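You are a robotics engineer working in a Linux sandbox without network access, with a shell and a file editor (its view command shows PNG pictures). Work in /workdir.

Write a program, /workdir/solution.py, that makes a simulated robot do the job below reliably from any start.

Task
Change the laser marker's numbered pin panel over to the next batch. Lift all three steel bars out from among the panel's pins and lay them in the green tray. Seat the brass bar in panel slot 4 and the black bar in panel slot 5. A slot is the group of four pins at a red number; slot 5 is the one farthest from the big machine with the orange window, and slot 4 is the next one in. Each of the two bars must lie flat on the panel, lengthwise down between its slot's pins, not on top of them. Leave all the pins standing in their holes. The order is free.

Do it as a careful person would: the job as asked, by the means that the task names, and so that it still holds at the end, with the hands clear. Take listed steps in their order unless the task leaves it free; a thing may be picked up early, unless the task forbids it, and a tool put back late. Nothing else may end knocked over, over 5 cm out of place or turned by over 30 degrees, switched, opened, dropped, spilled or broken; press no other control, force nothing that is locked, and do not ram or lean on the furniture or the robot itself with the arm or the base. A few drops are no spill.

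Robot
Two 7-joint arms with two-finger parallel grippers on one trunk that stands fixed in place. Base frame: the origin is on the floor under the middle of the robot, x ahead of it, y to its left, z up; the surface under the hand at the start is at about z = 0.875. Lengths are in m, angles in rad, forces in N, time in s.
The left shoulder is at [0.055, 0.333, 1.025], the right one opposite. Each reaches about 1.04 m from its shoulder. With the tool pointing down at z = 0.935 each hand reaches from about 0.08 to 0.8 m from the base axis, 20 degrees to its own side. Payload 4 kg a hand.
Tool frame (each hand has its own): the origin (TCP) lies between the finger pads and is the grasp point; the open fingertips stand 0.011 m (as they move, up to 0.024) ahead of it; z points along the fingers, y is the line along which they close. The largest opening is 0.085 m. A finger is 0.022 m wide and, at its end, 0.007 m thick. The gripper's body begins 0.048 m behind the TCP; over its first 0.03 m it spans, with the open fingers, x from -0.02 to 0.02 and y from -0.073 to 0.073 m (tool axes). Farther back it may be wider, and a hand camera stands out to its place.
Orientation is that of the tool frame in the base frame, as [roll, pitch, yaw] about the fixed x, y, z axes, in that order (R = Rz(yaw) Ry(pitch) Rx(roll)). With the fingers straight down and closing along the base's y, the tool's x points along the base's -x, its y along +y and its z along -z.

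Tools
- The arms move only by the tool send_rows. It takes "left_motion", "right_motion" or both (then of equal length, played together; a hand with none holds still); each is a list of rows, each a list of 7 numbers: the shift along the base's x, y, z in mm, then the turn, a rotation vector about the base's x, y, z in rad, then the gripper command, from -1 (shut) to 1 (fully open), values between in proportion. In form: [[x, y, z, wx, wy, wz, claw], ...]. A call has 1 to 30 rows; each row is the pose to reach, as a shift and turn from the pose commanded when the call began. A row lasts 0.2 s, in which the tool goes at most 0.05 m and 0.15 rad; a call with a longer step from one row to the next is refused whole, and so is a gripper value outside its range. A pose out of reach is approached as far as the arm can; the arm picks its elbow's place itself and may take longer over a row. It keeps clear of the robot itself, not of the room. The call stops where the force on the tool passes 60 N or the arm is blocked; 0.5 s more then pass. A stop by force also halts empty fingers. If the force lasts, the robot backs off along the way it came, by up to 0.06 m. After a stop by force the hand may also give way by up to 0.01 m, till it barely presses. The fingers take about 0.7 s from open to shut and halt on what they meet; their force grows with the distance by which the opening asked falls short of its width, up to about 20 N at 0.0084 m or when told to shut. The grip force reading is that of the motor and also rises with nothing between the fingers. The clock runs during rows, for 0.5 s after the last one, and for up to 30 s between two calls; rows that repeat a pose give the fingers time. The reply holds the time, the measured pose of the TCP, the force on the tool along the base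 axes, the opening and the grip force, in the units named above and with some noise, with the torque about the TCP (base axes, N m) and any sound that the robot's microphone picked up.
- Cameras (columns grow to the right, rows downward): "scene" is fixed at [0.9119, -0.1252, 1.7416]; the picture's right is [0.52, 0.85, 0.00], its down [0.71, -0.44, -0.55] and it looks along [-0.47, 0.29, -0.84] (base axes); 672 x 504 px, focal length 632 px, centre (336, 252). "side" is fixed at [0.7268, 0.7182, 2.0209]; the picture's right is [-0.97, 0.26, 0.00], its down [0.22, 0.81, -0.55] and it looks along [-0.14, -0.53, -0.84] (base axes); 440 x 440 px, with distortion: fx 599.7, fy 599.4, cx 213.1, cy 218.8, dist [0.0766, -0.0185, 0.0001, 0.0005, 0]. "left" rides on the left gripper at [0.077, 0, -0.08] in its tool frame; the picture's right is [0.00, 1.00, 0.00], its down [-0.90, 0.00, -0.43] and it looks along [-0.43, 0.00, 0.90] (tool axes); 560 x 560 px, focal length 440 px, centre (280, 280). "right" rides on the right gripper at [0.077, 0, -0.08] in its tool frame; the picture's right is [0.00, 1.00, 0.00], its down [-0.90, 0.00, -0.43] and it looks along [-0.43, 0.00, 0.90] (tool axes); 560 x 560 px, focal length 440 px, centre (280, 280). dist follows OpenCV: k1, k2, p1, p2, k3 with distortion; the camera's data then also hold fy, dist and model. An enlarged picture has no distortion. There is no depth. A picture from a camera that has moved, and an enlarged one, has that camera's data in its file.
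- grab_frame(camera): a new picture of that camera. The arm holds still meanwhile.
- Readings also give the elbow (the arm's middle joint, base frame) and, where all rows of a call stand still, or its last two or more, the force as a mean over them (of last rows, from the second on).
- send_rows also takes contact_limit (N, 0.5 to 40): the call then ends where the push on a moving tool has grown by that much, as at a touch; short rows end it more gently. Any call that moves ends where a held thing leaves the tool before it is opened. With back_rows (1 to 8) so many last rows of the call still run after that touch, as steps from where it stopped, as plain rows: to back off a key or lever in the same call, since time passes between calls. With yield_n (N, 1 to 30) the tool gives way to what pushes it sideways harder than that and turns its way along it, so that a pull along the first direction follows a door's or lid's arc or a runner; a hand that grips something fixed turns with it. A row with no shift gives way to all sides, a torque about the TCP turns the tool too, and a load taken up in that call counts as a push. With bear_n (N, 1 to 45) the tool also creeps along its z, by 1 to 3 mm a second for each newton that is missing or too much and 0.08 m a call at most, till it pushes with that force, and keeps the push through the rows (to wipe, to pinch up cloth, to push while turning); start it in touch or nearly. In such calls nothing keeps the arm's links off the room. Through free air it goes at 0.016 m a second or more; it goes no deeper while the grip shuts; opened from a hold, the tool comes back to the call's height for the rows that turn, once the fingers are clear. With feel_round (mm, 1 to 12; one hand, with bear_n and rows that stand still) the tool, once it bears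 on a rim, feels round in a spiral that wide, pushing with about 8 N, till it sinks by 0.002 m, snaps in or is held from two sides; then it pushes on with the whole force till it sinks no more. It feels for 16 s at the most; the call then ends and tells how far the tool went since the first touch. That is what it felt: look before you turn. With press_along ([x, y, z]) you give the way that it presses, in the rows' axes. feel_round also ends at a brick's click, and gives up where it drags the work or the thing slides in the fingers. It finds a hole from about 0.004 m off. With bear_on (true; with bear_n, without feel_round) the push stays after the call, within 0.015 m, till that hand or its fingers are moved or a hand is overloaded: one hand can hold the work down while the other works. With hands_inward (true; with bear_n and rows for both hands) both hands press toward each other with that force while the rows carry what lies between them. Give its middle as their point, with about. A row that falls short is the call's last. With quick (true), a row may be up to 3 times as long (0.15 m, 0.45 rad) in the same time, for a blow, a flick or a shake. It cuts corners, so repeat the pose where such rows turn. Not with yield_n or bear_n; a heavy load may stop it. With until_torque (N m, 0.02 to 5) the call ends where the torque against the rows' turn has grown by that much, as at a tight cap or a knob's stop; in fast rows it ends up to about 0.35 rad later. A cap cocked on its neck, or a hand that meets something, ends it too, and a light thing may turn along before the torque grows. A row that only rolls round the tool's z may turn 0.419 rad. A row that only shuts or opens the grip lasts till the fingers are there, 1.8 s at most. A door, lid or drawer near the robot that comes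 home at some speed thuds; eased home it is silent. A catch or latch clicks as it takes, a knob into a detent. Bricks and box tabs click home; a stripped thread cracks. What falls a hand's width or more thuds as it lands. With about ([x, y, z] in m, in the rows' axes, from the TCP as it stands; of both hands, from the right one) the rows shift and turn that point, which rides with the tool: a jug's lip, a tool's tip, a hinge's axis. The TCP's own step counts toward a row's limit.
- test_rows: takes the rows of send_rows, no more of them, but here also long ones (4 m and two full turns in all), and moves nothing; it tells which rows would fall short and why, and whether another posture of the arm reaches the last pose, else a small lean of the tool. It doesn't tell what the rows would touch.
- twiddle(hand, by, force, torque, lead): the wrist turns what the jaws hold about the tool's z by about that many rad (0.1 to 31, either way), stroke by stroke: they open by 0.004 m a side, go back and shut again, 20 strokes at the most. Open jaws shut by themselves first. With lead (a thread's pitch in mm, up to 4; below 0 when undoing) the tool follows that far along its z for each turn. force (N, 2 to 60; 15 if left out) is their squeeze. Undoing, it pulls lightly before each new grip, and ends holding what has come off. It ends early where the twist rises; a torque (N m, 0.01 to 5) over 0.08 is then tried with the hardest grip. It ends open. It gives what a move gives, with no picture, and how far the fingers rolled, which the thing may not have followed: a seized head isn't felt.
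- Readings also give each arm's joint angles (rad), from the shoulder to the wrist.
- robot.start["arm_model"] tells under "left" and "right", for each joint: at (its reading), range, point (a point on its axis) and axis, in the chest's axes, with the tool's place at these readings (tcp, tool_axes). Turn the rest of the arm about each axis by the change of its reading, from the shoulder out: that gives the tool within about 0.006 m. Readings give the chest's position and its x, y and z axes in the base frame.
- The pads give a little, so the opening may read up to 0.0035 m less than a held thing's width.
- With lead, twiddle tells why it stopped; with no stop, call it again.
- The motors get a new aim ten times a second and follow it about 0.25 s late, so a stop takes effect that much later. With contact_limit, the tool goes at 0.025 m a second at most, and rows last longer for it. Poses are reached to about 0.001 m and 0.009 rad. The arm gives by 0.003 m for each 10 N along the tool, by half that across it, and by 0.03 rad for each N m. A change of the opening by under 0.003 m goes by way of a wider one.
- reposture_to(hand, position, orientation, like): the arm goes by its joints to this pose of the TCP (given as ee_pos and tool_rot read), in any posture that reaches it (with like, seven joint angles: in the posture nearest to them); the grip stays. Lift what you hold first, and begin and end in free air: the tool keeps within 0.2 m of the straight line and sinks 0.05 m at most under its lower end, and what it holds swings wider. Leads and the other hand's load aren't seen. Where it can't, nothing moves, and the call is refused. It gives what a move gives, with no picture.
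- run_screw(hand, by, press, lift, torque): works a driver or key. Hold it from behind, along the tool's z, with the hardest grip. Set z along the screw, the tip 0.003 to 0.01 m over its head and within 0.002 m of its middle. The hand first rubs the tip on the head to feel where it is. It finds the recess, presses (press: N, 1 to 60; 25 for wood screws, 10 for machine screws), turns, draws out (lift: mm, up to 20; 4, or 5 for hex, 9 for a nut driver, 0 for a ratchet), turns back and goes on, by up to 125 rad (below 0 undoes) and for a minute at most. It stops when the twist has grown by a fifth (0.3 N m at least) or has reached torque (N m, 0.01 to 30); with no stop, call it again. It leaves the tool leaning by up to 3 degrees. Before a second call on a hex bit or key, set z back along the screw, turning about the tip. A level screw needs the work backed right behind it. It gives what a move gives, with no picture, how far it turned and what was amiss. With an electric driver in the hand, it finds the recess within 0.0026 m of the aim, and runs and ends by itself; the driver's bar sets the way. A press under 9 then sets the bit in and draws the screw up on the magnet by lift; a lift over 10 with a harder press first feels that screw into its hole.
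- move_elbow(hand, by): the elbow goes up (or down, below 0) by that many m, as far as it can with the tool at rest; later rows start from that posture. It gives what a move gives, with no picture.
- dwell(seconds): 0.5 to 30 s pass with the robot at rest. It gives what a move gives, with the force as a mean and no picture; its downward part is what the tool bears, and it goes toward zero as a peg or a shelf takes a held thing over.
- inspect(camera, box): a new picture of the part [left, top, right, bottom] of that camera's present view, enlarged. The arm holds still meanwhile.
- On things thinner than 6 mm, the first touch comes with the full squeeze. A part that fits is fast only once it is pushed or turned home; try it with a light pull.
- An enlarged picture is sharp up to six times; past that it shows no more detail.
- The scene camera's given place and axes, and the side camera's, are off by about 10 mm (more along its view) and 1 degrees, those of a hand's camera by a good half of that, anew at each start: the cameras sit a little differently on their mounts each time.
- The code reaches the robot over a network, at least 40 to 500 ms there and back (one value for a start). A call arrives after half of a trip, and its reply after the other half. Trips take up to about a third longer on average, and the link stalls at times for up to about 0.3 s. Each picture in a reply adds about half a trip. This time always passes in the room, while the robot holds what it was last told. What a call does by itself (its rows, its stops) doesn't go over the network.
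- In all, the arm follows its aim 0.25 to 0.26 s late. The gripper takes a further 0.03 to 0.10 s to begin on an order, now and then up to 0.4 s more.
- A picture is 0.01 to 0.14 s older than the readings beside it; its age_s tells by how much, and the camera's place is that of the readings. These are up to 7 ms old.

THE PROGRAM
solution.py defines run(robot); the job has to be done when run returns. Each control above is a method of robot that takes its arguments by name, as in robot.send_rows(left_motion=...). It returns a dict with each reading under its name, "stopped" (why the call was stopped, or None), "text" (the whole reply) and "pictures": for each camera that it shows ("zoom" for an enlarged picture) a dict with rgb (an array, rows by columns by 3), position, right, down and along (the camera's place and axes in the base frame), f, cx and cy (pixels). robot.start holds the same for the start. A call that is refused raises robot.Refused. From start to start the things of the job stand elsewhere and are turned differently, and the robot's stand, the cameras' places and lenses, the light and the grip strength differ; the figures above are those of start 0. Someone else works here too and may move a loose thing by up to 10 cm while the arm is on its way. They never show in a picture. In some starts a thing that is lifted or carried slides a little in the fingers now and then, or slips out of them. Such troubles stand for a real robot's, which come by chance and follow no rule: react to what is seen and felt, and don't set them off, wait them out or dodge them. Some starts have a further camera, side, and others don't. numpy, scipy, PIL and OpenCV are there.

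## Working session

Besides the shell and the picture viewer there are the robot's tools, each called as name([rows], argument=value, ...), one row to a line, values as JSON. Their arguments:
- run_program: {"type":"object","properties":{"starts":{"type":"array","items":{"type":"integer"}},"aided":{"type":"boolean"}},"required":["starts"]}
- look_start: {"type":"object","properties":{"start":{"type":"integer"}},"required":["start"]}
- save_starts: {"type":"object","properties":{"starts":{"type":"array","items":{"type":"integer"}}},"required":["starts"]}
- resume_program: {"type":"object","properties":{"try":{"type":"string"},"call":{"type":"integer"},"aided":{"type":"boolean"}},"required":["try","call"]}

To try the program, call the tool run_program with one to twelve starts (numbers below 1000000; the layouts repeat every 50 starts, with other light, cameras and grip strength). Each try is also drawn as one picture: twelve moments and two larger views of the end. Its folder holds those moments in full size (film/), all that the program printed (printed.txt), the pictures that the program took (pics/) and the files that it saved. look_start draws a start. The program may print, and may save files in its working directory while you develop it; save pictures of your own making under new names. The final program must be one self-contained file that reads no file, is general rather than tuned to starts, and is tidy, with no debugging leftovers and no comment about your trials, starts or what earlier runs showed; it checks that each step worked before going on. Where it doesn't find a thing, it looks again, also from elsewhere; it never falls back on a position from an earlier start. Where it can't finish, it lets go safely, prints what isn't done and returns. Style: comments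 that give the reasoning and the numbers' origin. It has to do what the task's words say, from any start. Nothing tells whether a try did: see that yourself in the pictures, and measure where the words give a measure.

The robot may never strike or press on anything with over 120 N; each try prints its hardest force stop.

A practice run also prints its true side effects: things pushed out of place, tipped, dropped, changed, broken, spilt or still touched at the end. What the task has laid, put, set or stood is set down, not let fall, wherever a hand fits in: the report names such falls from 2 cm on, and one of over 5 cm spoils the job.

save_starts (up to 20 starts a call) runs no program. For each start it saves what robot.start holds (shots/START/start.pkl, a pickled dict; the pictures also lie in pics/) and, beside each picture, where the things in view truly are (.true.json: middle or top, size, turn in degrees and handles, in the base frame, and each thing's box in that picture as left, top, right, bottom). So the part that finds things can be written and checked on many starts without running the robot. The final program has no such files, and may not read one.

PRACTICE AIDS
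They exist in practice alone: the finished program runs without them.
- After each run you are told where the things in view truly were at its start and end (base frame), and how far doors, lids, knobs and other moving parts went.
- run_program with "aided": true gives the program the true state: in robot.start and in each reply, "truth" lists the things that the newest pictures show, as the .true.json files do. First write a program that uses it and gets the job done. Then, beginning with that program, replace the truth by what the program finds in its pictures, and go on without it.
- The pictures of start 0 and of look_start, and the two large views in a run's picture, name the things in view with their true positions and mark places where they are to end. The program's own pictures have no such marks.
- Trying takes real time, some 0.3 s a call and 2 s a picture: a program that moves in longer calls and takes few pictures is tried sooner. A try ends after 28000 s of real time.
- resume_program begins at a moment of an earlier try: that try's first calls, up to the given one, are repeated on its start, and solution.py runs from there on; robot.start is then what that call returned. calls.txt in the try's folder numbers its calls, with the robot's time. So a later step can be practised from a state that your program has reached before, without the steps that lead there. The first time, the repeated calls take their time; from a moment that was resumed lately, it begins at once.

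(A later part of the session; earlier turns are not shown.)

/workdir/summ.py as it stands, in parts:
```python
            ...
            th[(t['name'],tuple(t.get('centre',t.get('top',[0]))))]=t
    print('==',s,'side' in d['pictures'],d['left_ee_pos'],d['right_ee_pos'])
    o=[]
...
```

View /workdir/m1.png

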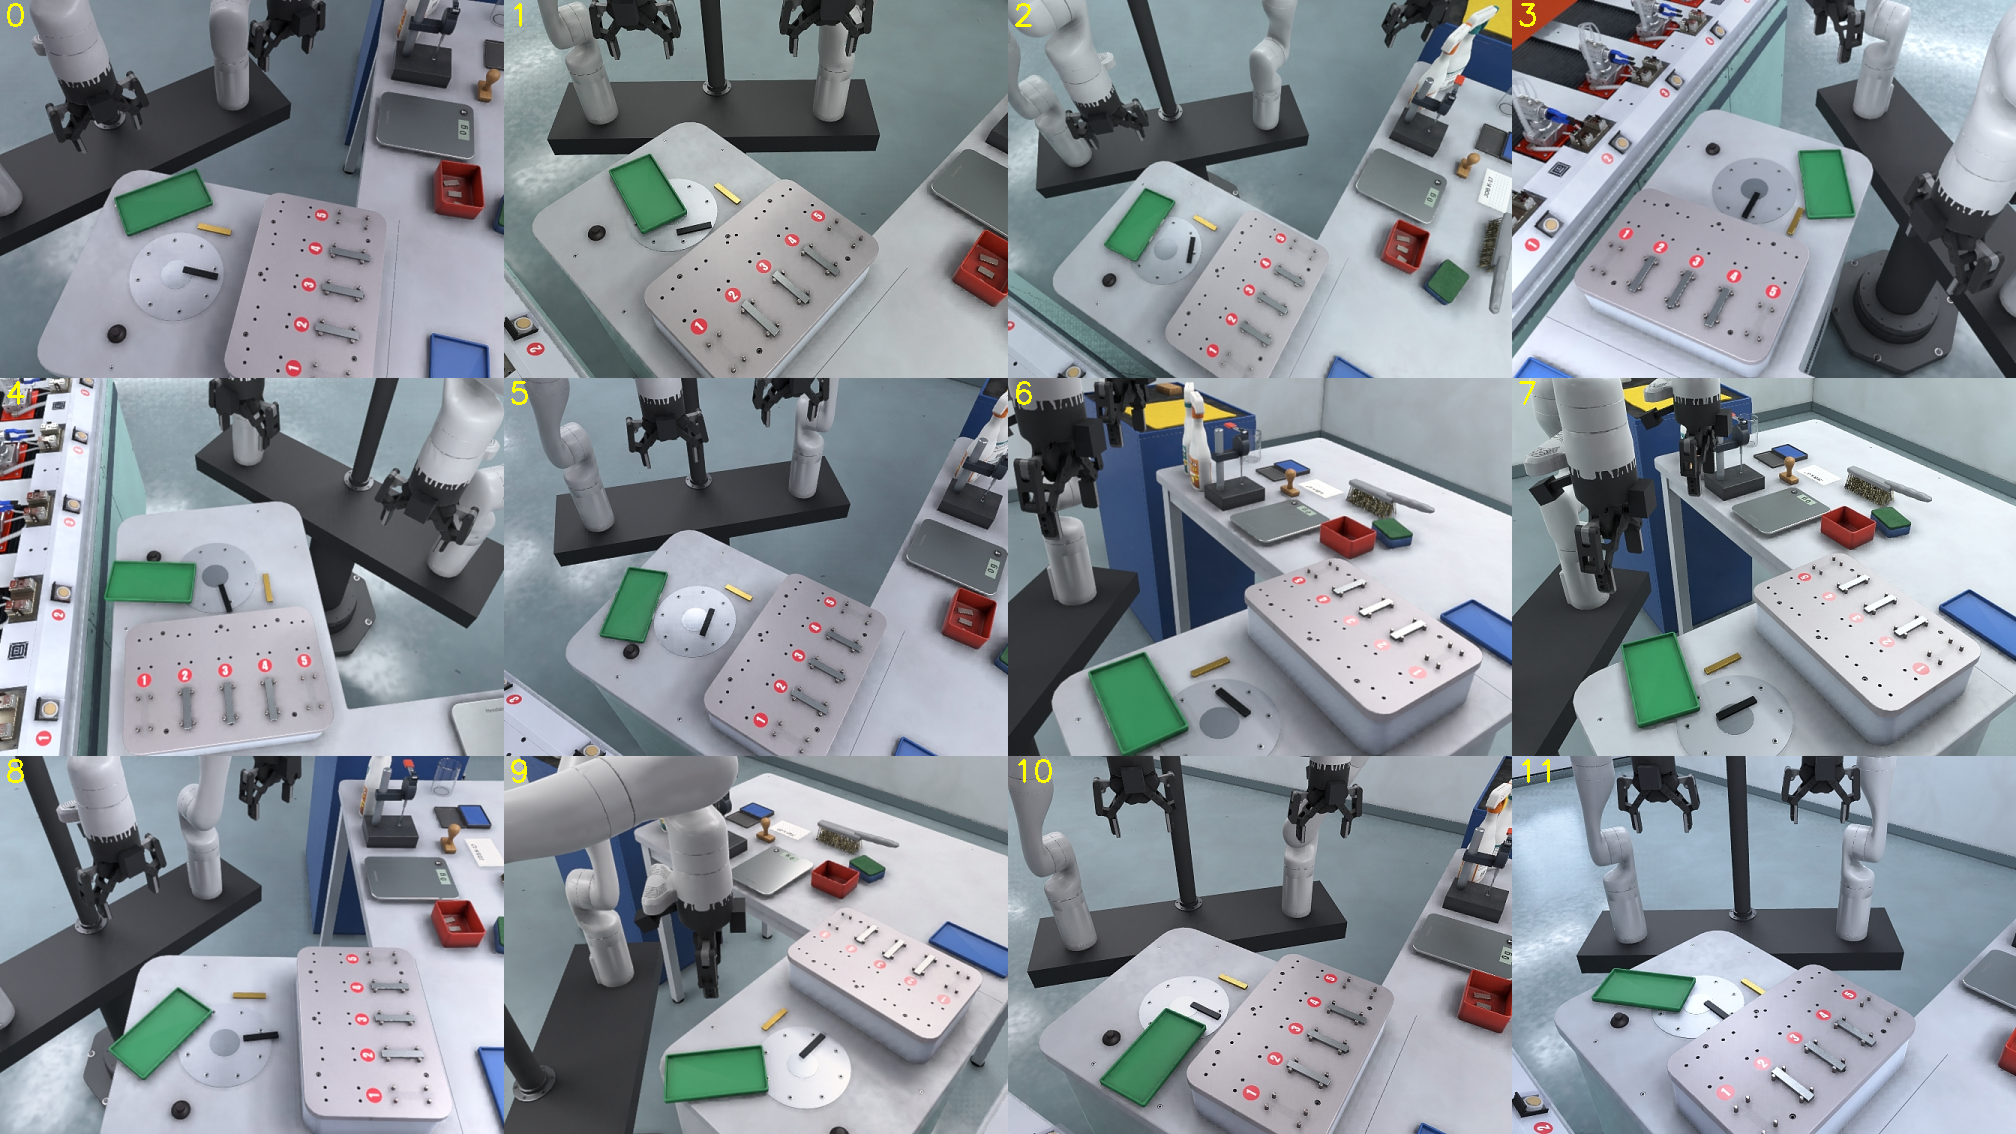

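```bash
cd /workdir; python3 - <<'E'
import pickle,numpy as np,cv2
ims=[]
for s in range(12,30):
    d=pickle.load(open(f'/workdir/shots/{s}/start.pkl','rb'))
    im=d['pictures']['scene']['rgb'][:,:,::-1].copy()
    im=cv2.resize(im,(400,300),interpolation=cv2.INTER_AREA)
    cv2.putText(im,str(s),(5,25),0,1,(0,255,255),2)
    ims.append(im)
ims+= [ims[0]*0]*2
cv2.imwrite('/workdir/m1.png',np.vstack([np.hstack(ims[i*5:i*5+5]) for i in range(4)]))
ims=[]
for s in range(0,30):
    d=pickle.load(open(f'/workdir/shots/{s}/start.pkl','rb'))
    p=d['pictures']['right']
    im=p['rgb'][:,:,::-1].copy()
    print(s,im.shape,p['f'],p['cx'],p['cy'],p.get('dist'),d['pictures']['left']['f'],d['pictures']['left']['rgb'].shape,d['pictures']['scene']['f'],d['pictures']['scene']['rgb'].shape,d['pictures']['scene']['position'],d['pictures']['scene'].get('dist'))
    im=cv2.resize(im,(320,320),interpolation=cv2.INTER_AREA)
    cv2.putText(im,str(s),(5,25),0,1,(0,255,255),2)
    ims.append(im)
cv2.imwrite('/workdir/m2.png',np.vstack([np.hstack(ims[i*6:i*6+6]) for i in range(5)]))
E
```

```text
0 (560, 560, 3) 440.3 280.0 280.0 None 440.3 (560, 560, 3) 632.0 (504, 672, 3) [ 0.9119 -0.1252  1.7416] None
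1 (560, 560, 3) 440.3 280.0 280.0 None 440.3 (560, 560, 3) 603.1 (504, 672, 3) [1.0691 0.0976 1.6277] None
2 (560, 560, 3) 440.3 280.0 280.0 None 440.3 (560, 560, 3) 487.1 (504, 672, 3) [0.8995 0.0846 1.7913] None
3 (560, 560, 3) 440.3 280.0 280.0 None 440.3 (560, 560, 3) 646.9 (504, 672, 3) [0.7508 0.5542 1.6776] None
4 (560, 560, 3) 440.3 280.0 280.0 None 440.3 (560, 560, 3) 595.4 (504, 672, 3) [0.8813 0.3383 1.7189] None
5 (560, 560, 3) 440.3 280.0 280.0 None 440.3 (560, 560, 3) 565.7 (504, 672, 3) [ 1.0463 -0.0932  1.6981] None
6 (560, 560, 3) 440.3 280.0 280.0 None 440.3 (560, 560, 3) 668.4 (504, 672, 3) [ 0.7144 -0.5927  1.4683] None
7 (560, 560, 3) 440.3 280.0 280.0 None 440.3 (560, 560, 3) 669.1 (504, 672, 3) [ 0.6342 -0.5508  1.5335] None
8 (560, 560, 3) 440.3 280.0 280.0 None 440.3 (560, 560, 3) 616.3 (504, 672, 3) [ 0.9296 -0.3036  1.6778] None
9 (560, 560, 3) 440.3 280.0 280.0 None 440.3 (560, 560, 3) 617.5 (504, 672, 3) [ 0.4242 -0.5761  1.6509] None
10 (560, 560, 3) 440.3 280.0 280.0 None 440.3 (560, 560, 3) 583.9 (504, 672, 3) [ 1.156  -0.0507  1.5488] None
11 (560, 560, 3) 440.3 280.0 280.0 None 440.3 (560, 560, 3) 601.6 (504, 672, 3) [1.1824 0.0795 1.4825] None
12 (560, 560, 3) 440.3 280.0 280.0 None 440.3 (560, 560, 3) 692.4 (504, 672, 3) [0.6883 0.6789 1.6264] None
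13 (560, 560, 3) 440.3 280.0 280.0 None 440.3 (560, 560, 3) 580.9 (504, 672, 3) [0.8776 0.3851 1.7154] None
14 (560, 560, 3) 440.3 280.0 280.0 None 440.3 (560, 560, 3) 676.8 (504, 672, 3) [ 1.2279 -0.042   1.5076] None
15 (560, 560, 3) 440.3 280.0 280.0 None 440.3 (560, 560, 3) 563.8 (504, 672, 3) [ 0.6621 -0.6272  1.5828] None
16 (560, 560, 3) 440.3 280.0 280.0 None 440.3 (560, 560, 3) 610.6 (504, 672, 3) [ 1.1208 -0.0748  1.5906] None
17 (560, 560, 3) 440.3 280.0 280.0 None 440.3 (560, 560, 3) 593.5 (504, 672, 3) [ 1.0933 -0.0274  1.6063] None
18 (560, 560, 3) 440.3 280.0 280.0 None 440.3 (560, 560, 3) 590.1 (504, 672, 3) [ 1.1222 -0.0251  1.5706] None
19 (560, 560, 3) 440.3 280.0 280.0 None 440.3 (560, 560, 3) 555.0 (504, 672, 3) [ 1.0626 -0.1106  1.5969] None
20 (560, 560, 3) 440.3 280.0 280.0 None 440.3 (560, 560, 3) 649.7 (504, 672, 3) [0.6034 0.7651 1.5359] None
21 (560, 560, 3) 440.3 280.0 280.0 None 440.3 (560, 560, 3) 641.0 (504, 672, 3) [ 0.6123 -0.6348  1.5229] None
22 (560, 560, 3) 440.3 280.0 280.0 None 440.3 (560, 560, 3) 623.7 (504, 672, 3) [ 1.1194 -0.1688  1.5166] None
23 (560, 560, 3) 440.3 280.0 280.0 None 440.3 (560, 560, 3) 692.4 (504, 672, 3) [0.3696 0.9386 1.5384] None
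24 (560, 560, 3) 440.3 280.0 280.0 None 440.3 (560, 560, 3) 581.2 (504, 672, 3) [1.051  0.2649 1.6087] None
25 (560, 560, 3) 440.3 280.0 280.0 None 440.3 (560, 560, 3) 481.6 (504, 672, 3) [ 0.9312 -0.072   1.7697] None
26 (560, 560, 3) 440.3 280.0 280.0 None 440.3 (560, 560, 3) 518.7 (504, 672, 3) [1.0133 0.3125 1.6653] None
27 (560, 560, 3) 440.3 280.0 280.0 None 440.3 (560, 560, 3) 583.2 (504, 672, 3) [ 0.8416 -0.4224  1.6612] None
28 (560, 560, 3) 440.3 280.0 280.0 None 440.3 (560, 560, 3) 586.0 (504, 672, 3) [ 0.771  -0.4537  1.7095] None
29 (560, 560, 3) 440.3 280.0 280.0 None 440.3 (560, 560, 3) 575.0 (504, 672, 3) [1.1226 0.1392 1.5527] None
```

View /workdir/m1.png

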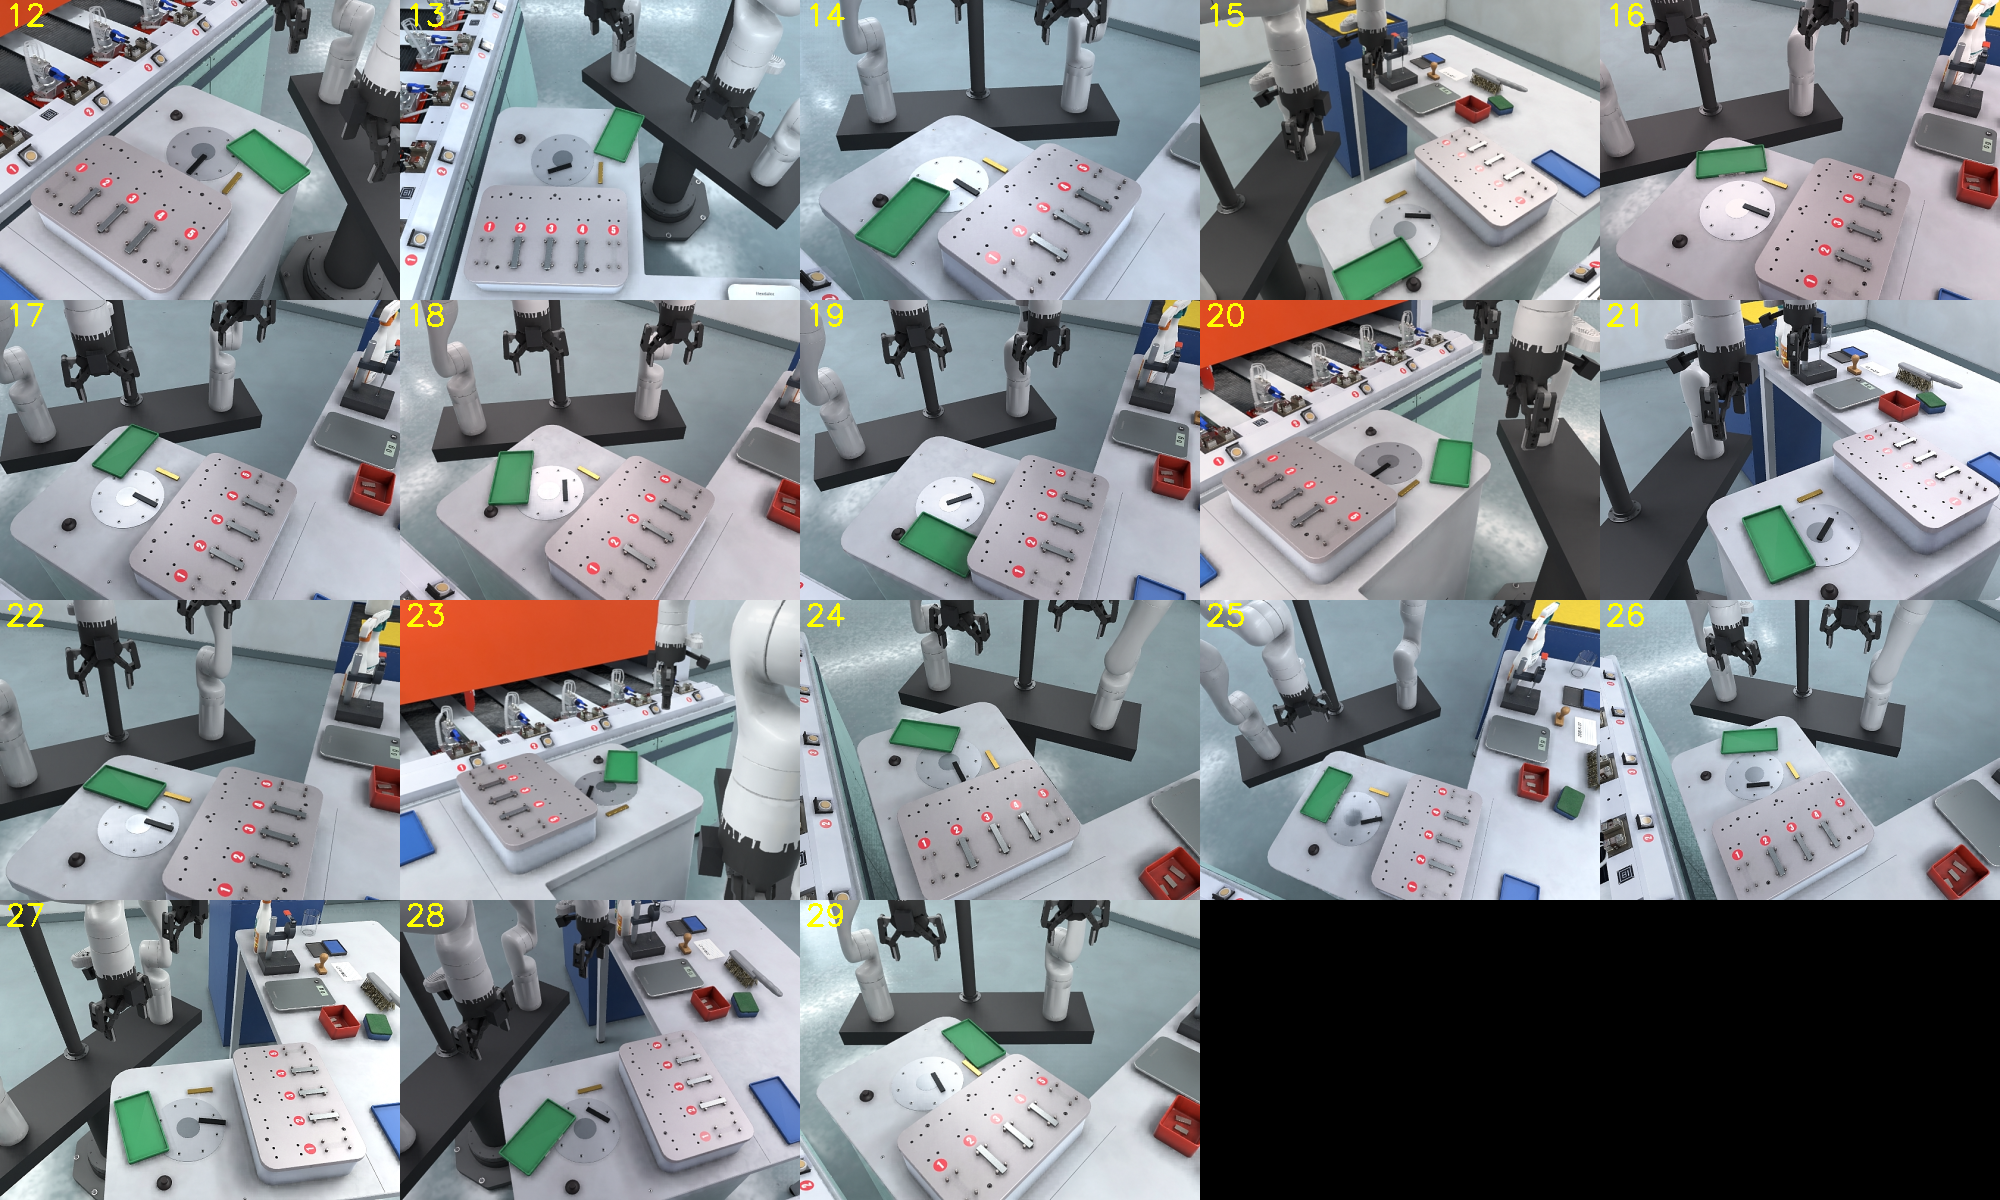

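View /workdir/m2.png

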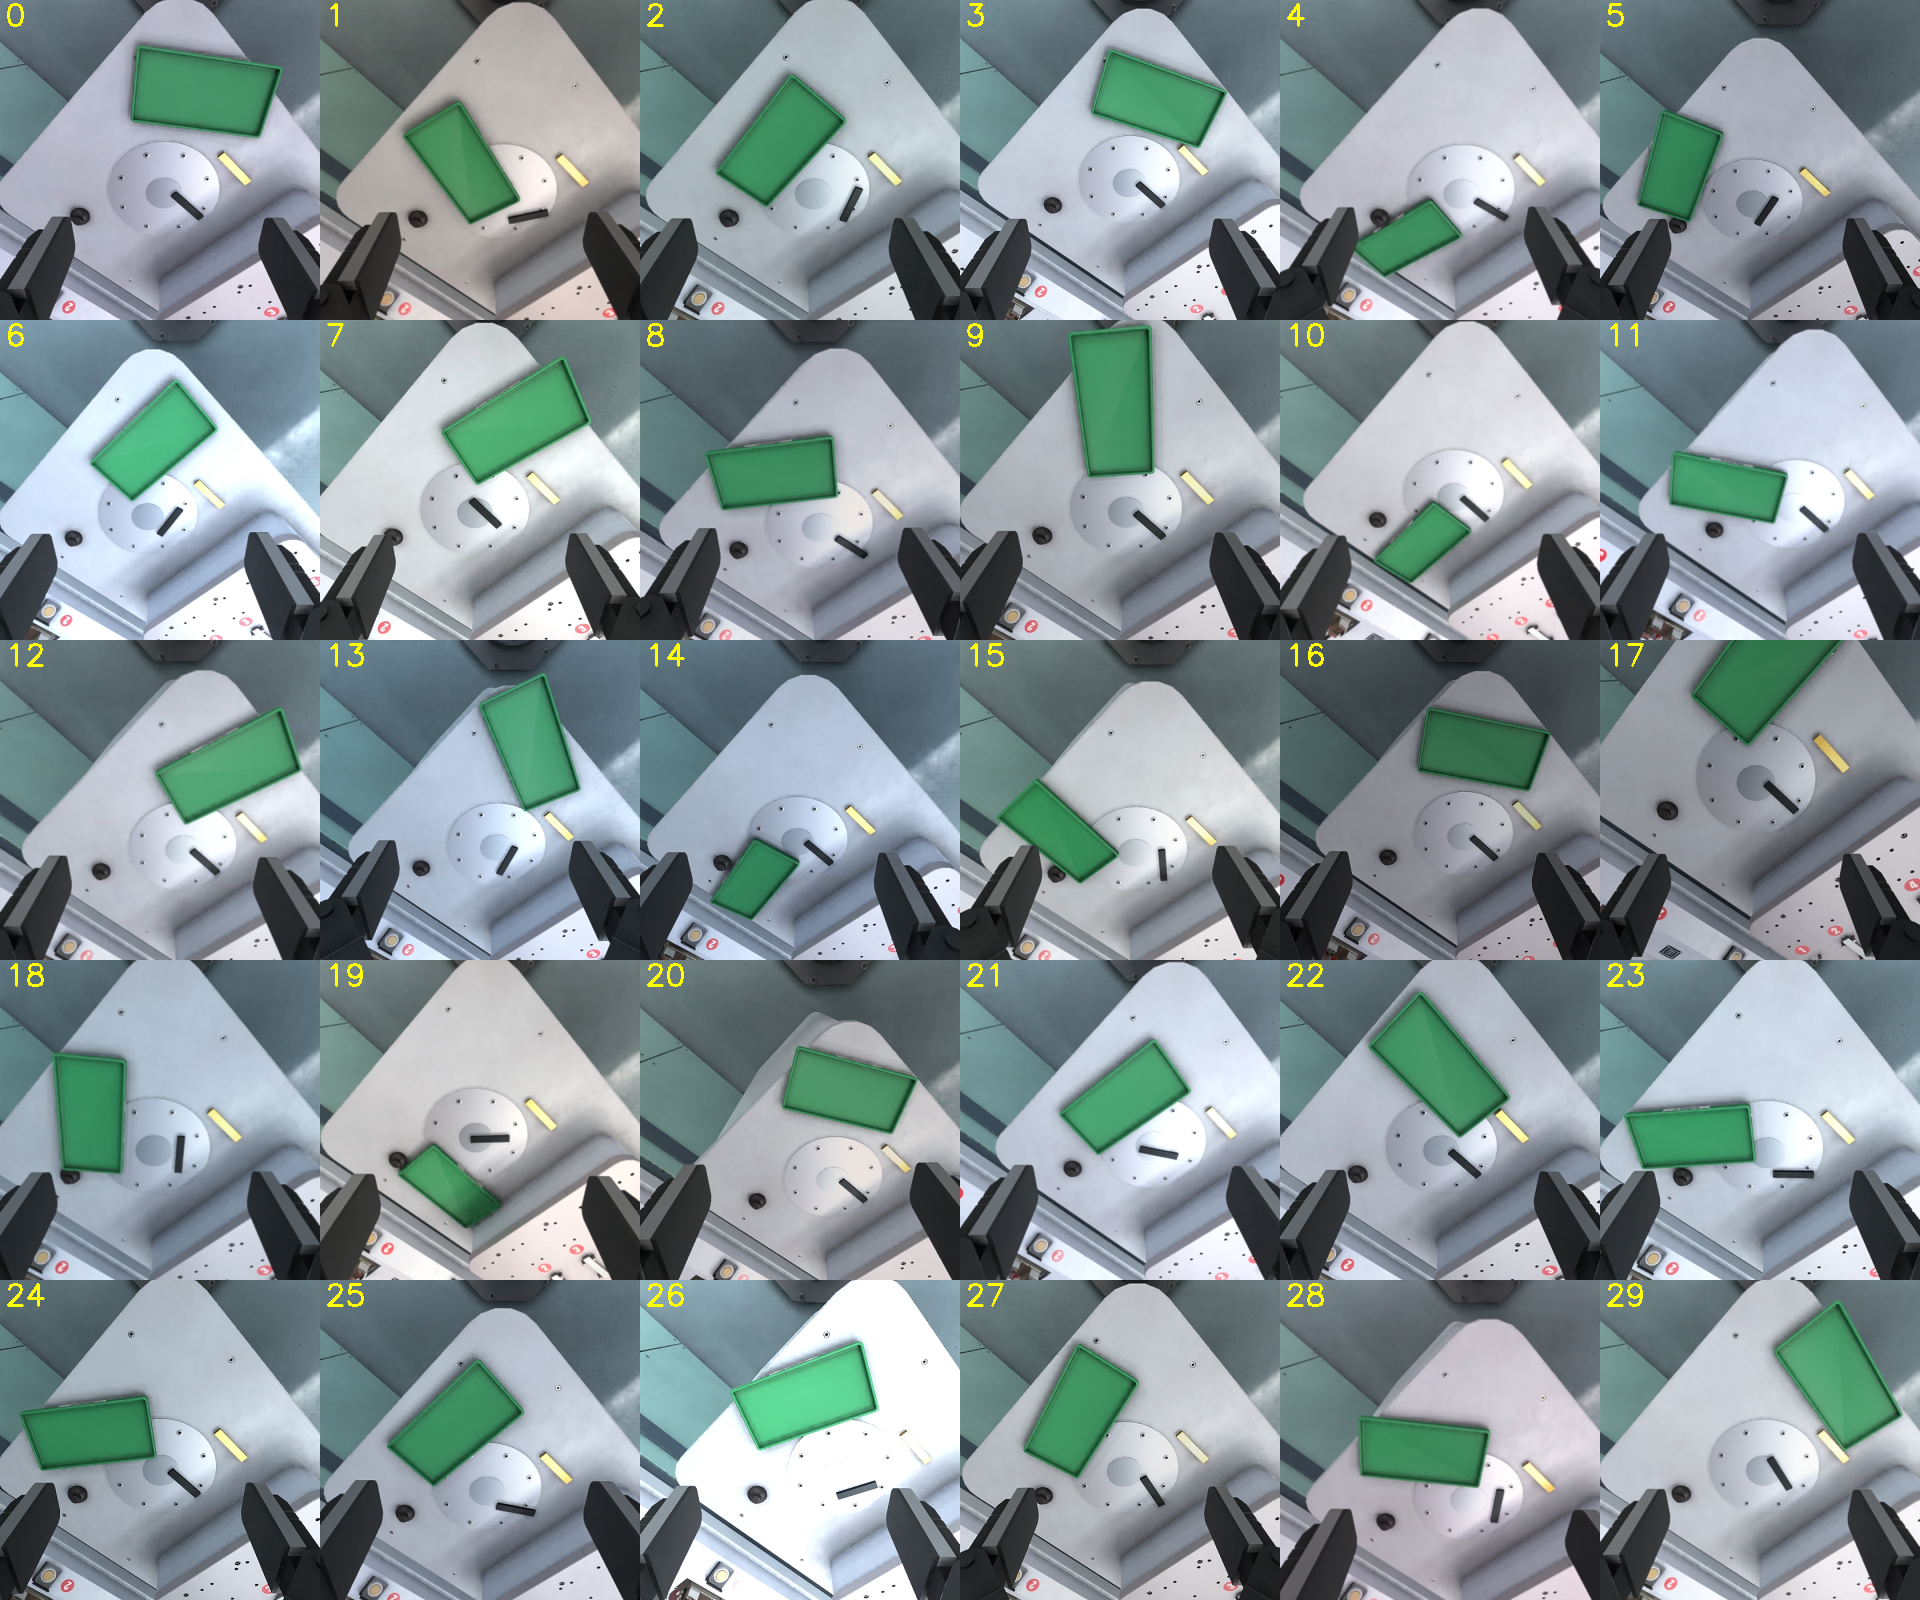

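```bash
cd /workdir; mkdir -p dev; cat > solution.py <<'E'
import numpy as np, pickle, time, os
from scipy.spatial.transform import Rotation as Rot
def pose(r,h): return np.array(r[h+'_ee_pos']), Rot.from_euler('xyz',r[h+'_tool_rot']).as_matrix()
def tool(az,tilt):
    a=np.array([np.cos(az),np.sin(az),0]); up=np.array([0,0,1.])
    z=np.sin(tilt)*a-np.cos(tilt)*up; x=np.cos(tilt)*a+np.sin(tilt)*up
    return np.column_stack([x,np.cross(z,x),z])
class A:
    def __init__(s,robot): s.r=robot; s.last=robot.start; s.g={'left':1,'right':1}; s.log=[]
    def move(s,h,p,R,g=None,**k):
        p0,R0=pose(s.last,h)
        if g is not None: s.g[h]=g
        w=Rot.from_matrix(R@R0.T).as_rotvec(); d=np.array(p)-p0
        n=int(max(np.linalg.norm(d)/0.04,np.linalg.norm(w)/0.14))+1
        rows=[[*(d*1000*i/n),*(w*i/n),s.g[h]] for i in range(1,n+1)]
        rows=[[float(v) for v in r] for r in rows]
        s.last=s.r.send_rows(**{h+'_motion':rows},**k)
        p1,R1=pose(s.last,h)
        print('move',h,np.round(p,4),'err',np.round((p1-p)*1000,1),np.round(Rot.from_matrix(R1@R.T).as_rotvec(),4),s.last['stopped'],list(s.last['pictures']),s.last[h+'_joint angles'],s.last[h+'_opening'],s.last[h+'_wrist_force'])
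    def pic(s,c,box=None):
        r=s.r.grab_frame(camera=c) if box is None else s.r.inspect(camera=c,box=box)
        s.log.append((c,box,r,s.last)); return r
def run(robot):
    a=A(robot); D=np.radians
    print(os.getcwd(), [m for m in dir(robot) if not m.startswith('_')])
    print(robot.start['truth'] if 'truth' in robot.start else None)
    a.move('left',[0.40,0.35,1.2],tool(D(90),0))
    print(a.last['text']); print(a.last.keys())
    a.move('left',[0.55,0.22,1.15],tool(D(45),D(25)))
    r=a.pic('left'); print(r['text']); print({k:v for k,v in r['pictures']['left'].items() if k!='rgb'})
    a.move('left',[0.62,0.20,1.06],tool(D(45),D(25)),g=-0.3)
    a.pic('left')
    a.move('left',[0.636,0.262,1.01],tool(D(45),D(25)))
    a.move('left',[0.636,0.262,1.01],tool(D(45),D(25)))
    a.pic('left')
    r=a.pic('left',[180,200,380,400]); print(r['text']); print({k:(v if k!='rgb' else v.shape) for k,v in r['pictures']['zoom'].items()})
    a.pic('scene'); a.pic('side')
    r=robot.test_rows(left_motion=[[100,-100,0,0,0,0,1],[200,-200,0,0,0,0,1],[300,-200,0,0,0,0,1]]); print(r)
    a.move('left',[0.55,0.30,1.2],tool(D(45),D(25)))
    a.move('left',[0.35,0.45,1.25],tool(D(45),D(0)))
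    a.move('right',[0.40,-0.1,1.2],tool(D(90),0))
    a.move('right',[0.50,-0.05,1.2],tool(D(45),D(25)))
    a.pic('right')
    a.move('right',[0.70,0.08,1.1],tool(D(45),D(45)),g=-0.3)
    a.pic('right')
    a.move('right',[0.788,0.111,1.02],tool(D(45),D(45)))
    a.move('right',[0.788,0.111,1.02],tool(D(45),D(45)))
    a.pic('right'); a.pic('scene'); a.pic('side')
    pickle.dump(a.log,open('log.pkl','wb'))
E
```

```text
(no output)
```

run_program(starts=[0], aided=true)

```text
start 0: the program ran to its end; ended at 21 s after 24 calls; force stops 0; side effects: none; picture: runs/003_start0/film.png
truly, at the start (base frame, m): steel bar middle [0.69, 0.215, 0.965], turned 135.0 degrees; done tray top [0.359, -0.011, 0.879], turned -97.0 degrees; brass bar middle [0.474, 0.049, 0.878], turned 135.0 degrees; panel slot 4 top [0.687, 0.212, 0.962], turned 135.0 degrees; black aluminium bar middle [0.544, -0.021, 0.88], turned 135.0 degrees; panel slot 5 top [0.636, 0.262, 0.962], turned 135.0 degrees; steel bar middle [0.737, 0.161, 0.965], turned 135.0 degrees; steel bar middle [0.788, 0.111, 0.965], turned 135.0 degrees; marked-parts tray middle [0.359, -0.011, 0.881], turned -97.0 degrees; locating pin middle [0.61, 0.251, 0.963], turned 135.0 degrees; locating pin middle [0.625, 0.236, 0.963], turned 135.0 degrees; locating pin middle [0.647, 0.288, 0.963], turned 135.0 degrees; locating pin middle [0.662, 0.273, 0.963], turned 135.0 degrees; locating pin middle [0.661, 0.201, 0.963], turned 135.0 degrees; locating pin middle [0.676, 0.186, 0.963], turned 135.0 degrees; locating pin middle [0.698, 0.238, 0.963], turned 135.0 degrees
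truly, at the end (base frame, m): steel bar middle [0.69, 0.215, 0.965], turned 135.0 degrees; done tray top [0.359, -0.011, 0.879], turned -97.0 degrees; brass bar middle [0.474, 0.049, 0.878], turned 135.0 degrees; panel slot 4 top [0.687, 0.212, 0.962], turned 135.0 degrees; black aluminium bar middle [0.544, -0.021, 0.88], turned 135.0 degrees; panel slot 5 top [0.636, 0.262, 0.962], turned 135.0 degrees; steel bar middle [0.737, 0.161, 0.965], turned 135.0 degrees; steel bar middle [0.788, 0.111, 0.965], turned 135.0 degrees; locating pin middle [0.799, 0.137, 0.963], turned 135.0 degrees; locating pin middle [0.814, 0.121, 0.963], turned 135.0 degrees; locating pin middle [0.762, 0.1, 0.963], turned 135.0 degrees; locating pin middle [0.777, 0.085, 0.963], turned 135.0 degrees; locating pin middle [0.763, 0.172, 0.963], turned 135.0 degrees; locating pin middle [0.849, 0.086, 0.963], turned 135.0 degrees; locating pin middle [0.813, 0.049, 0.963], turned 135.0 degrees; locating pin middle [0.748, 0.187, 0.963], turned 135.0 degrees
.07, 0.006], 'yaw': 135.0, 'tilt': 0, 'foot_top_z': [0.962, 0.968]}, {'name': 'steel bar', 'centre': [0.788, 0.111, 0.965], 'size': [0.013, 0.07, 0.006], 'yaw': 135.0, 'tilt': 0, 'foot_top_z': [0.962, 0.968]}, {'name': 'marked-parts tray', 'centre': [0.359, -0.011, 0.881], 'size': [0.19, 0.1, 0.012], 'yaw': -97.0, 'tilt': 0, 'foot_top_z': [0.875, 0.887]}, {'name': 'locating pin', 'centre': [0.61, 0.251, 0.963], 'size': [0.006, 0.006, 0.017], 'yaw': 135.0, 'tilt': 0, 'foot_top_z': [0.954, 0.971]}, {'name': 'locating pin', 'centre': [0.625, 0.236, 0.963], 'size': [0.006, 0.006, 0.017], 'yaw': 135.0, 'tilt': 0, 'foot_top_z': [0.954, 0.971]}, {'name': 'locating pin', 'centre': [0.647, 0.288, 0.963], 'size': [0.006, 0.006, 0.017], 'yaw': 135.0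, 'tilt': 0, 'foot_top_z': [0.954, 0.971]}, {'name': 'locating pin', 'centre': [0.662, 0.273, 0.963], 'size': [0.006, 0.006, 0.017], 'yaw': 135.0, 'tilt': 0, 'foot_top_z': [0.954, 0.971]}, {'name': 'locating pin', 'centre': [0.661, 0.201, 0.963], 'size': [0.006, 0.006, 0.017], 'yaw': 135.0, 'tilt': 0, 'foot_top_z': [0.954, 0.971]}, {'name': 'locating pin', 'centre': [0.698, 0.238, 0.963], 'size': [0.006, 0.006, 0.017], 'yaw': 135.0, 'tilt': 0, 'foot_top_z': [0.954, 0.971]}, {'name': 'locating pin', 'centre': [0.713, 0.223, 0.963], 'size': [0.006, 0.006, 0.017], 'yaw': 135.0, 'tilt': 0, 'foot_top_z': [0.954, 0.971]}], 'pictures': {}}
move left [0.55 0.3  1.2 ] err [-160.1   13.3  -29.1] [-0.4722  0.0199  1.3934] None [] [-0.82, 0.759, -2.08, 1.4, 0.756, 2.046, 3.07] 0.0295 [0.2, -0.2, 0.4]
move left [0.35 0.45 1.25] err [  39.8 -136.6  -79.1] [-0.0069 -0.0187  1.4206] None [] [-0.819, 0.77, -2.1, 1.407, 0.766, 2.049, 3.058] 0.0295 [-0.1, -0.4, 0.0]
move right [ 0.4 -0.1  1.2] err [0.4 0.4 0.3] [ 0.002  -0.0016  0.0022] None [] [0.682, 0.251, 0.136, 1.072, -0.035, 1.817, 1.012] 0.0852 [0.2, 0.3, -0.2]
move right [ 0.5  -0.05  1.2 ] err [-0.5 -1.1  0.9] [-0.0013  0.0034  0.0003] None [] [0.661, 0.197, 0.23, 1.234, -0.194, 1.307, 0.351] 0.0852 [0.6, -1.1, -0.1]
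move right [0.7  0.08 1.1 ] err [-0.5  2.3 -2.2] [ 0.0015  0.0021 -0.0029] None [] [0.574, 0.606, 0.169, 1.143, -0.508, 0.693, 0.585] 0.03 [0.3, -0.1, 0.1]
move right [0.788 0.111 1.02 ] err [ 0.6 -1.2  2.7] [ 0.0013 -0.0038 -0.0022] None [] [0.511, 0.897, 0.143, 0.826, -0.525, 0.717, 0.593] 0.03 [-0.8, 0.1, -0.3]
move right [0.788 0.111 1.02 ] err [ 0.2  0.1 -0.5] [ 0.0013 -0.0038 -0.0022] None [] [0.513, 0.899, 0.141, 0.831, -0.525, 0.709, 0.595] 0.03 [0.5, 0.4, 0.0]
```

```bash
cd /workdir; ls -R runs/003_start0 | head -60; cut -c1-700 runs/003_start0/printed.txt; cat runs/003_start0/calls.txt | cut -c1-200
```

```text
runs/003_start0:
calls.txt
film
film.png
log.pkl
pics
printed.txt
solution.py

runs/003_start0/film:
00_0s.png
01_5s.png
02_5s.png
03_8s.png
04_8s.png
05_13s.png
06_13s.png
07_19s.png
08_19s.png
09_21s.png
10_21s.png
11_21s.png

runs/003_start0/pics:
000_left.json
000_left.png
000_right.json
000_right.png
000_scene.json
000_scene.png
000_side.json
000_side.png
003_left.json
003_left.png
005_left.json
005_left.png
009_left.json
009_left.png
010_zoom.json
010_zoom.png
011_scene.json
011_scene.png
012_side.json
012_side.png
019_right.json
019_right.png
021_right.json
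021_right.png
025_right.json
025_right.png
026_scene.json
026_scene.png
027_side.json
027_side.png
/workdir/runs/003_start0 ['Refused', 'start']
[{'name': 'steel bar', 'centre': [0.69, 0.215, 0.965], 'size': [0.013, 0.07, 0.006], 'yaw': 135.0, 'tilt': 0, 'foot_top_z': [0.962, 0.968]}, {'name': 'done tray', 'top': [0.359, -0.011, 0.879], 'size': [0.182, 0.092], 'yaw': -97.0}, {'name': 'brass bar', 'centre': [0.474, 0.049, 0.878], 'size': [0.013, 0.07, 0.006], 'yaw': 135.0, 'tilt': 0, 'foot_top_z': [0.875, 0.881]}, {'name': 'panel slot 4', 'top': [0.687, 0.212, 0.962], 'size': [0.015, 0.078], 'yaw': 135.0}, {'name': 'black aluminium bar', 'centre': [0.544, -0.021, 0.88], 'size': [0.013, 0.07, 0.006], 'yaw': 135.0, 'tilt': 0, 'foot_top_z': [0.877, 0.883]}, {'name': 'panel slot 5', 'top': [0.636, 0.262, 0.962], 'size': [0.015, 0.078], 'y
move left [0.4  0.35 1.2 ] err [-14.9 -32.5 -21.4] [-5.300e-03 -2.000e-04  6.752e-01] None [] [-0.85, 0.744, -2.08, 1.379, 0.728, 2.049, 3.06] 0.0852 [-0.2, 0.4, 0.3]
time: 2.3
left_ee_pos: [0.3851, 0.3175, 1.1786]
left_tool_rot: [-3.14, 0.005, 2.246]
left_wrist_force: [-0.2, 0.4, 0.3]
left_wrist_torque: [-0.04, -0.03, -0.01]
left_opening: 0.0852
left_gripper_force: 0.0
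left_joint angles: [-0.85, 0.744, -2.08, 1.379, 0.728, 2.049, 3.06]
left_elbow: [0.2341, 0.5498, 1.3381]
left hand out of reach, approached as far as the arm can: row 8 (row 8: joint 6, 7 at its end (1 is at the shoulder); short by 0.01 m and 0.157 rad)
right_ee_pos: [0.37, -0.0667, 1.1525]
right_tool_rot: [-3.141, 0.0, -3.14]
right_wrist_force: [-0.4, -0.3, -0.6]
right_wrist_torque: [-0.02, 0.03, 0.02]
right_opening: 0.0852
right_gripper_force: 0.0
right_joint angles: [0.641, 0.227, -0.082, 1.258, 0.017, 1.656, 2.424]
right_elbow: [0.1398, -0.2789, 1.4318]
left joints allow a turn about the tool's z of: [0.0, -6.283]
chest position: [0.0002, 0.0001, 1.0249]
chest axes: [[1.0, 0.0, 0.0], [0.0, 1.0, 0.0], [0.0, 0.0, 1.0]]
dict_keys(['stopped', 'text', 'time', 'left_ee_pos', 'left_tool_rot', 'left_wrist_force', 'left_wrist_torque', 'left_opening', 'left_gripper_force', 'left_joint angles', 'left_elbow', 'left hand out of reach, approached as far as the arm can', 'right_ee_pos', 'right_tool_rot', 'right_wrist_force', 'right_wrist_torque', 'right_opening', 'right_gripper_force', 'right_joint angles', 'right_elbow', "left joints allow a turn about the tool's z of", 'chest position', 'chest axes', 'truth', 'pictures'])
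move left [0.55 0.22 1.15] err [-164.1   96.9   27.8] [-0.4784  0.0199  1.4268] None [] [-0.845, 0.742, -2.079, 1.384, 0.735, 2.049, 3.063] 0.0852 [0.5, 0.0, -0.5]
taken
{'position': array([0.3372, 0.377 , 1.2574]), 'right': array([0.7845, 0.6201, 0.0059]), 'down': array([ 0.5574, -0.7093,  0.4316]), 'along': array([ 0.2718, -0.3353, -0.9021]), 'f': 440.3, 'cx': 280.0, 'cy': 280.0, 'age_s': 0.031}
move left [0.62 0.2  1.06] err [-233.4  115.4  116. ] [-0.4779  0.0215  1.42  ] None [] [-0.841, 0.745, -2.077, 1.388, 0.737, 2.046, 3.065] 0.0295 [-0.4, 0.1, -0.1]
move left [0.636 0.262 1.01 ] err [-247.7   52.7  163.8] [-0.4762  0.0255  1.4127] None [] [-0.829, 0.756, -2.082, 1.389, 0.747, 2.049, 3.061] 0.0295 [0.5, -0.3, -0.8]
move left [0.636 0.262 1.01 ] err [-246.1   51.1  161.8] [-0.4728  0.0178  1.4022] None [] [-0.82, 0.756, -2.077, 1.396, 0.754, 2.046, 3.067] 0.0295 [0.0, 0.0, -0.8]
2.80 times; it has an f, cx and cy of its own
{'position': array([0.3423, 0.374 , 1.252 ]), 'right': array([0.7992, 0.6009, 0.0135]), 'down': array([ 0.5382, -0.7255,  0.4288]), 'along': array([ 0.2675, -0.3355, -0.9033]), 'f': 1232.9, 'cx': 280.0, 'cy': 224.0, 'age_s': 0.044, 'rgb': (560, 560, 3)}
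{'stopped': None, 'text': 'left hand would fall short: row 1, 2, 3 (row 1: joint 6, 7 at its end (1 is at the shoulder); short by 0.059 m and 0.0 rad; no clear posture reaches the last pose from here; it does with the tool turned by [-0.07, -0.524, 0.0] rad about the base axes)', 'left hand would fall short': 'row 1, 2, 3 (row 1: joint 6, 7 at its end (1 is at the shoulder); short by 0.059 m and 0.0 rad; no clear posture reaches the last pose from here; it does with the tool turned by [-0.07, -0.524, 0.0] rad about the base axes)', 'truth': [{'name': 'steel bar', 'centre': [0.69, 0.215, 0.965], 'size': [0.013, 0.07, 0.006], 'yaw': 135.0, 'tilt': 0, 'foot_top_z': [0.962, 0.968]}, {'name': 'do
move left [0.55 0.3  1.2 ] err [-160.1   13.3  -29.1] [-0.4722  0.0199  1.3934] None [] [-0.82, 0.759, -2.08, 1.4, 0.756, 2.046, 3.07] 0.0295 [0.2, -0.2, 0.4]
move left [0.35 0.45 1.25] err [  39.8 -136.6  -79.1] [-0.0069 -0.0187  1.4206] None [] [-0.819, 0.77, -2.1, 1.407, 0.766, 2.049, 3.058] 0.0295 [-0.1, -0.4, 0.0]
move right [ 0.4 -0.1  1.2] err [0.4 0.4 0.3] [ 0.002  -0.0016  0.0022] None [] [0.682, 0.251, 0.136, 1.072, -0.035, 1.817, 1.012] 0.0852 [0.2, 0.3, -0.2]
move right [ 0.5  -0.05  1.2 ] err [-0.5 -1.1  0.9] [-0.0013  0.0034  0.0003] None [] [0.661, 0.197, 0.23, 1.234, -0.194, 1.307, 0.351] 0.0852 [0.6, -1.1, -0.1]
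move right [0.7  0.08 1.1 ] err [-0.5  2.3 -2.2] [ 0.0015  0.0021 -0.0029] None [] [0.574, 0.606, 0.169, 1.143, -0.508, 0.693, 0.585] 0.03 [0.3, -0.1, 0.1]
move right [0.788 0.111 1.02 ] err [ 0.6 -1.2  2.7] [ 0.0013 -0.0038 -0.0022] None [] [0.511, 0.897, 0.143, 0.826, -0.525, 0.717, 0.593] 0.03 [-0.8, 0.1, -0.3]
move right [0.788 0.111 1.02 ] err [ 0.2  0.1 -0.5] [ 0.0013 -0.0038 -0.0022] None [] [0.513, 0.899, 0.141, 0.831, -0.525, 0.709, 0.595] 0.03 [0.5, 0.4, 0.0]
1 2.3 s send_rows
2 3.2 s send_rows
3 3.3 s grab_frame
4 4.8 s send_rows
5 5.0 s grab_frame
6 6.0 s send_rows
7 6.9 s send_rows
8 7.0 s grab_frame
9 7.3 s inspect
10 7.6 s grab_frame
11 7.8 s grab_frame
12 8.1 s test_rows
13 9.0 s send_rows
14 9.8 s send_rows
15 12.9 s send_rows
16 15.0 s send_rows
17 15.2 s grab_frame
18 17.5 s send_rows
19 17.6 s grab_frame
20 19.4 s send_rows
21 20.4 s send_rows
22 20.6 s grab_frame
23 20.9 s grab_frame
24 21.1 s grab_frame
```

View /workdir/runs/003_start0/film.png

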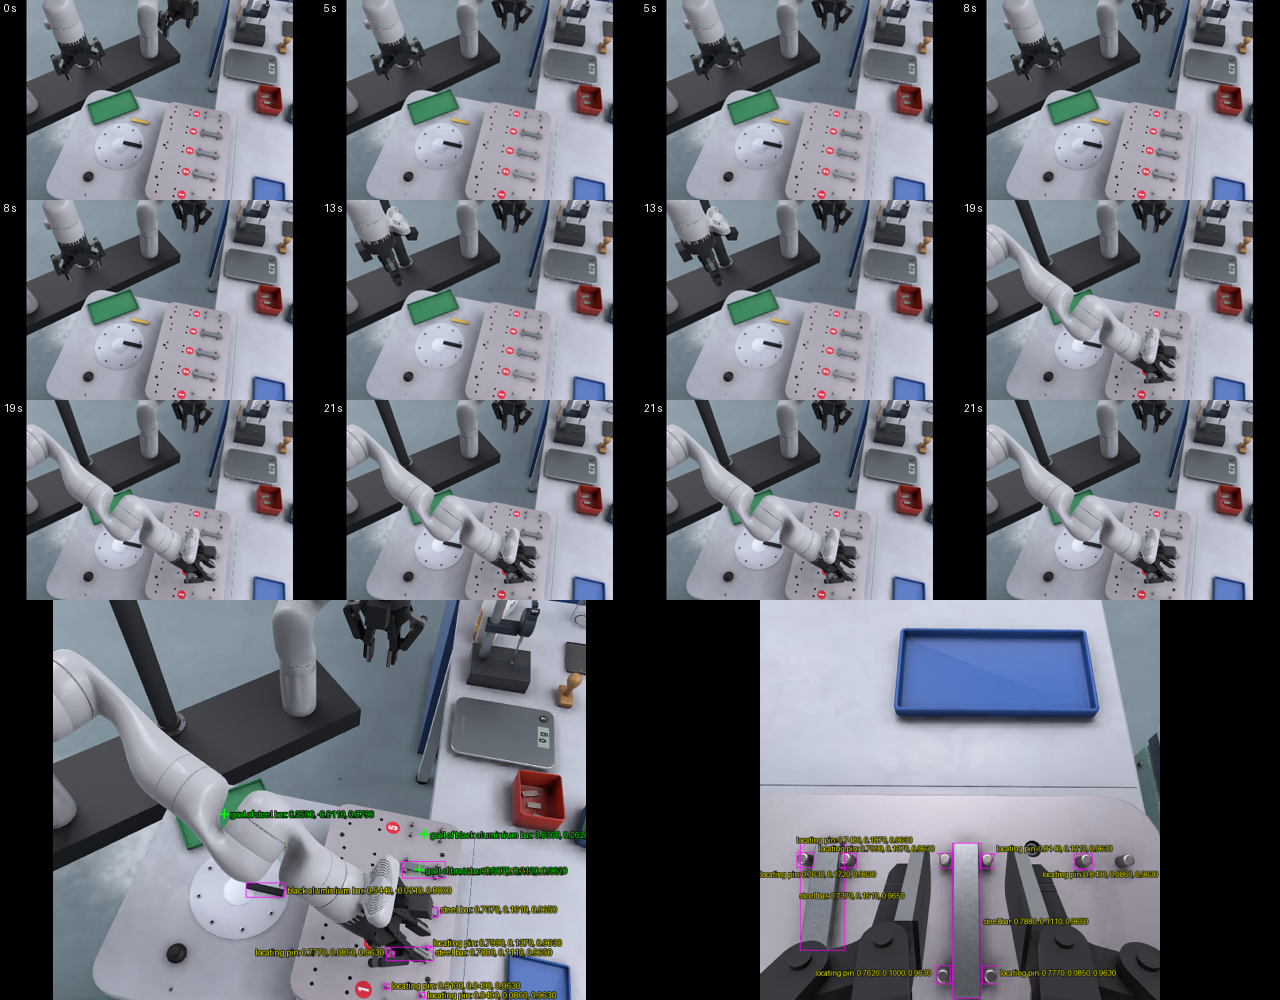

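```bash
cd /workdir; python3 - <<'E'
import cv2,numpy as np
p='runs/003_start0/pics/'
a=[cv2.imread(p+f) for f in ['019_right.png','021_right.png','025_right.png']]
b=cv2.resize(cv2.imread(p+'027_side.png'),(560,560))
cv2.imwrite('m1.png',np.vstack([np.hstack(a[:2]),np.hstack([a[2],b])]))
E
```

```text
(no output)
```

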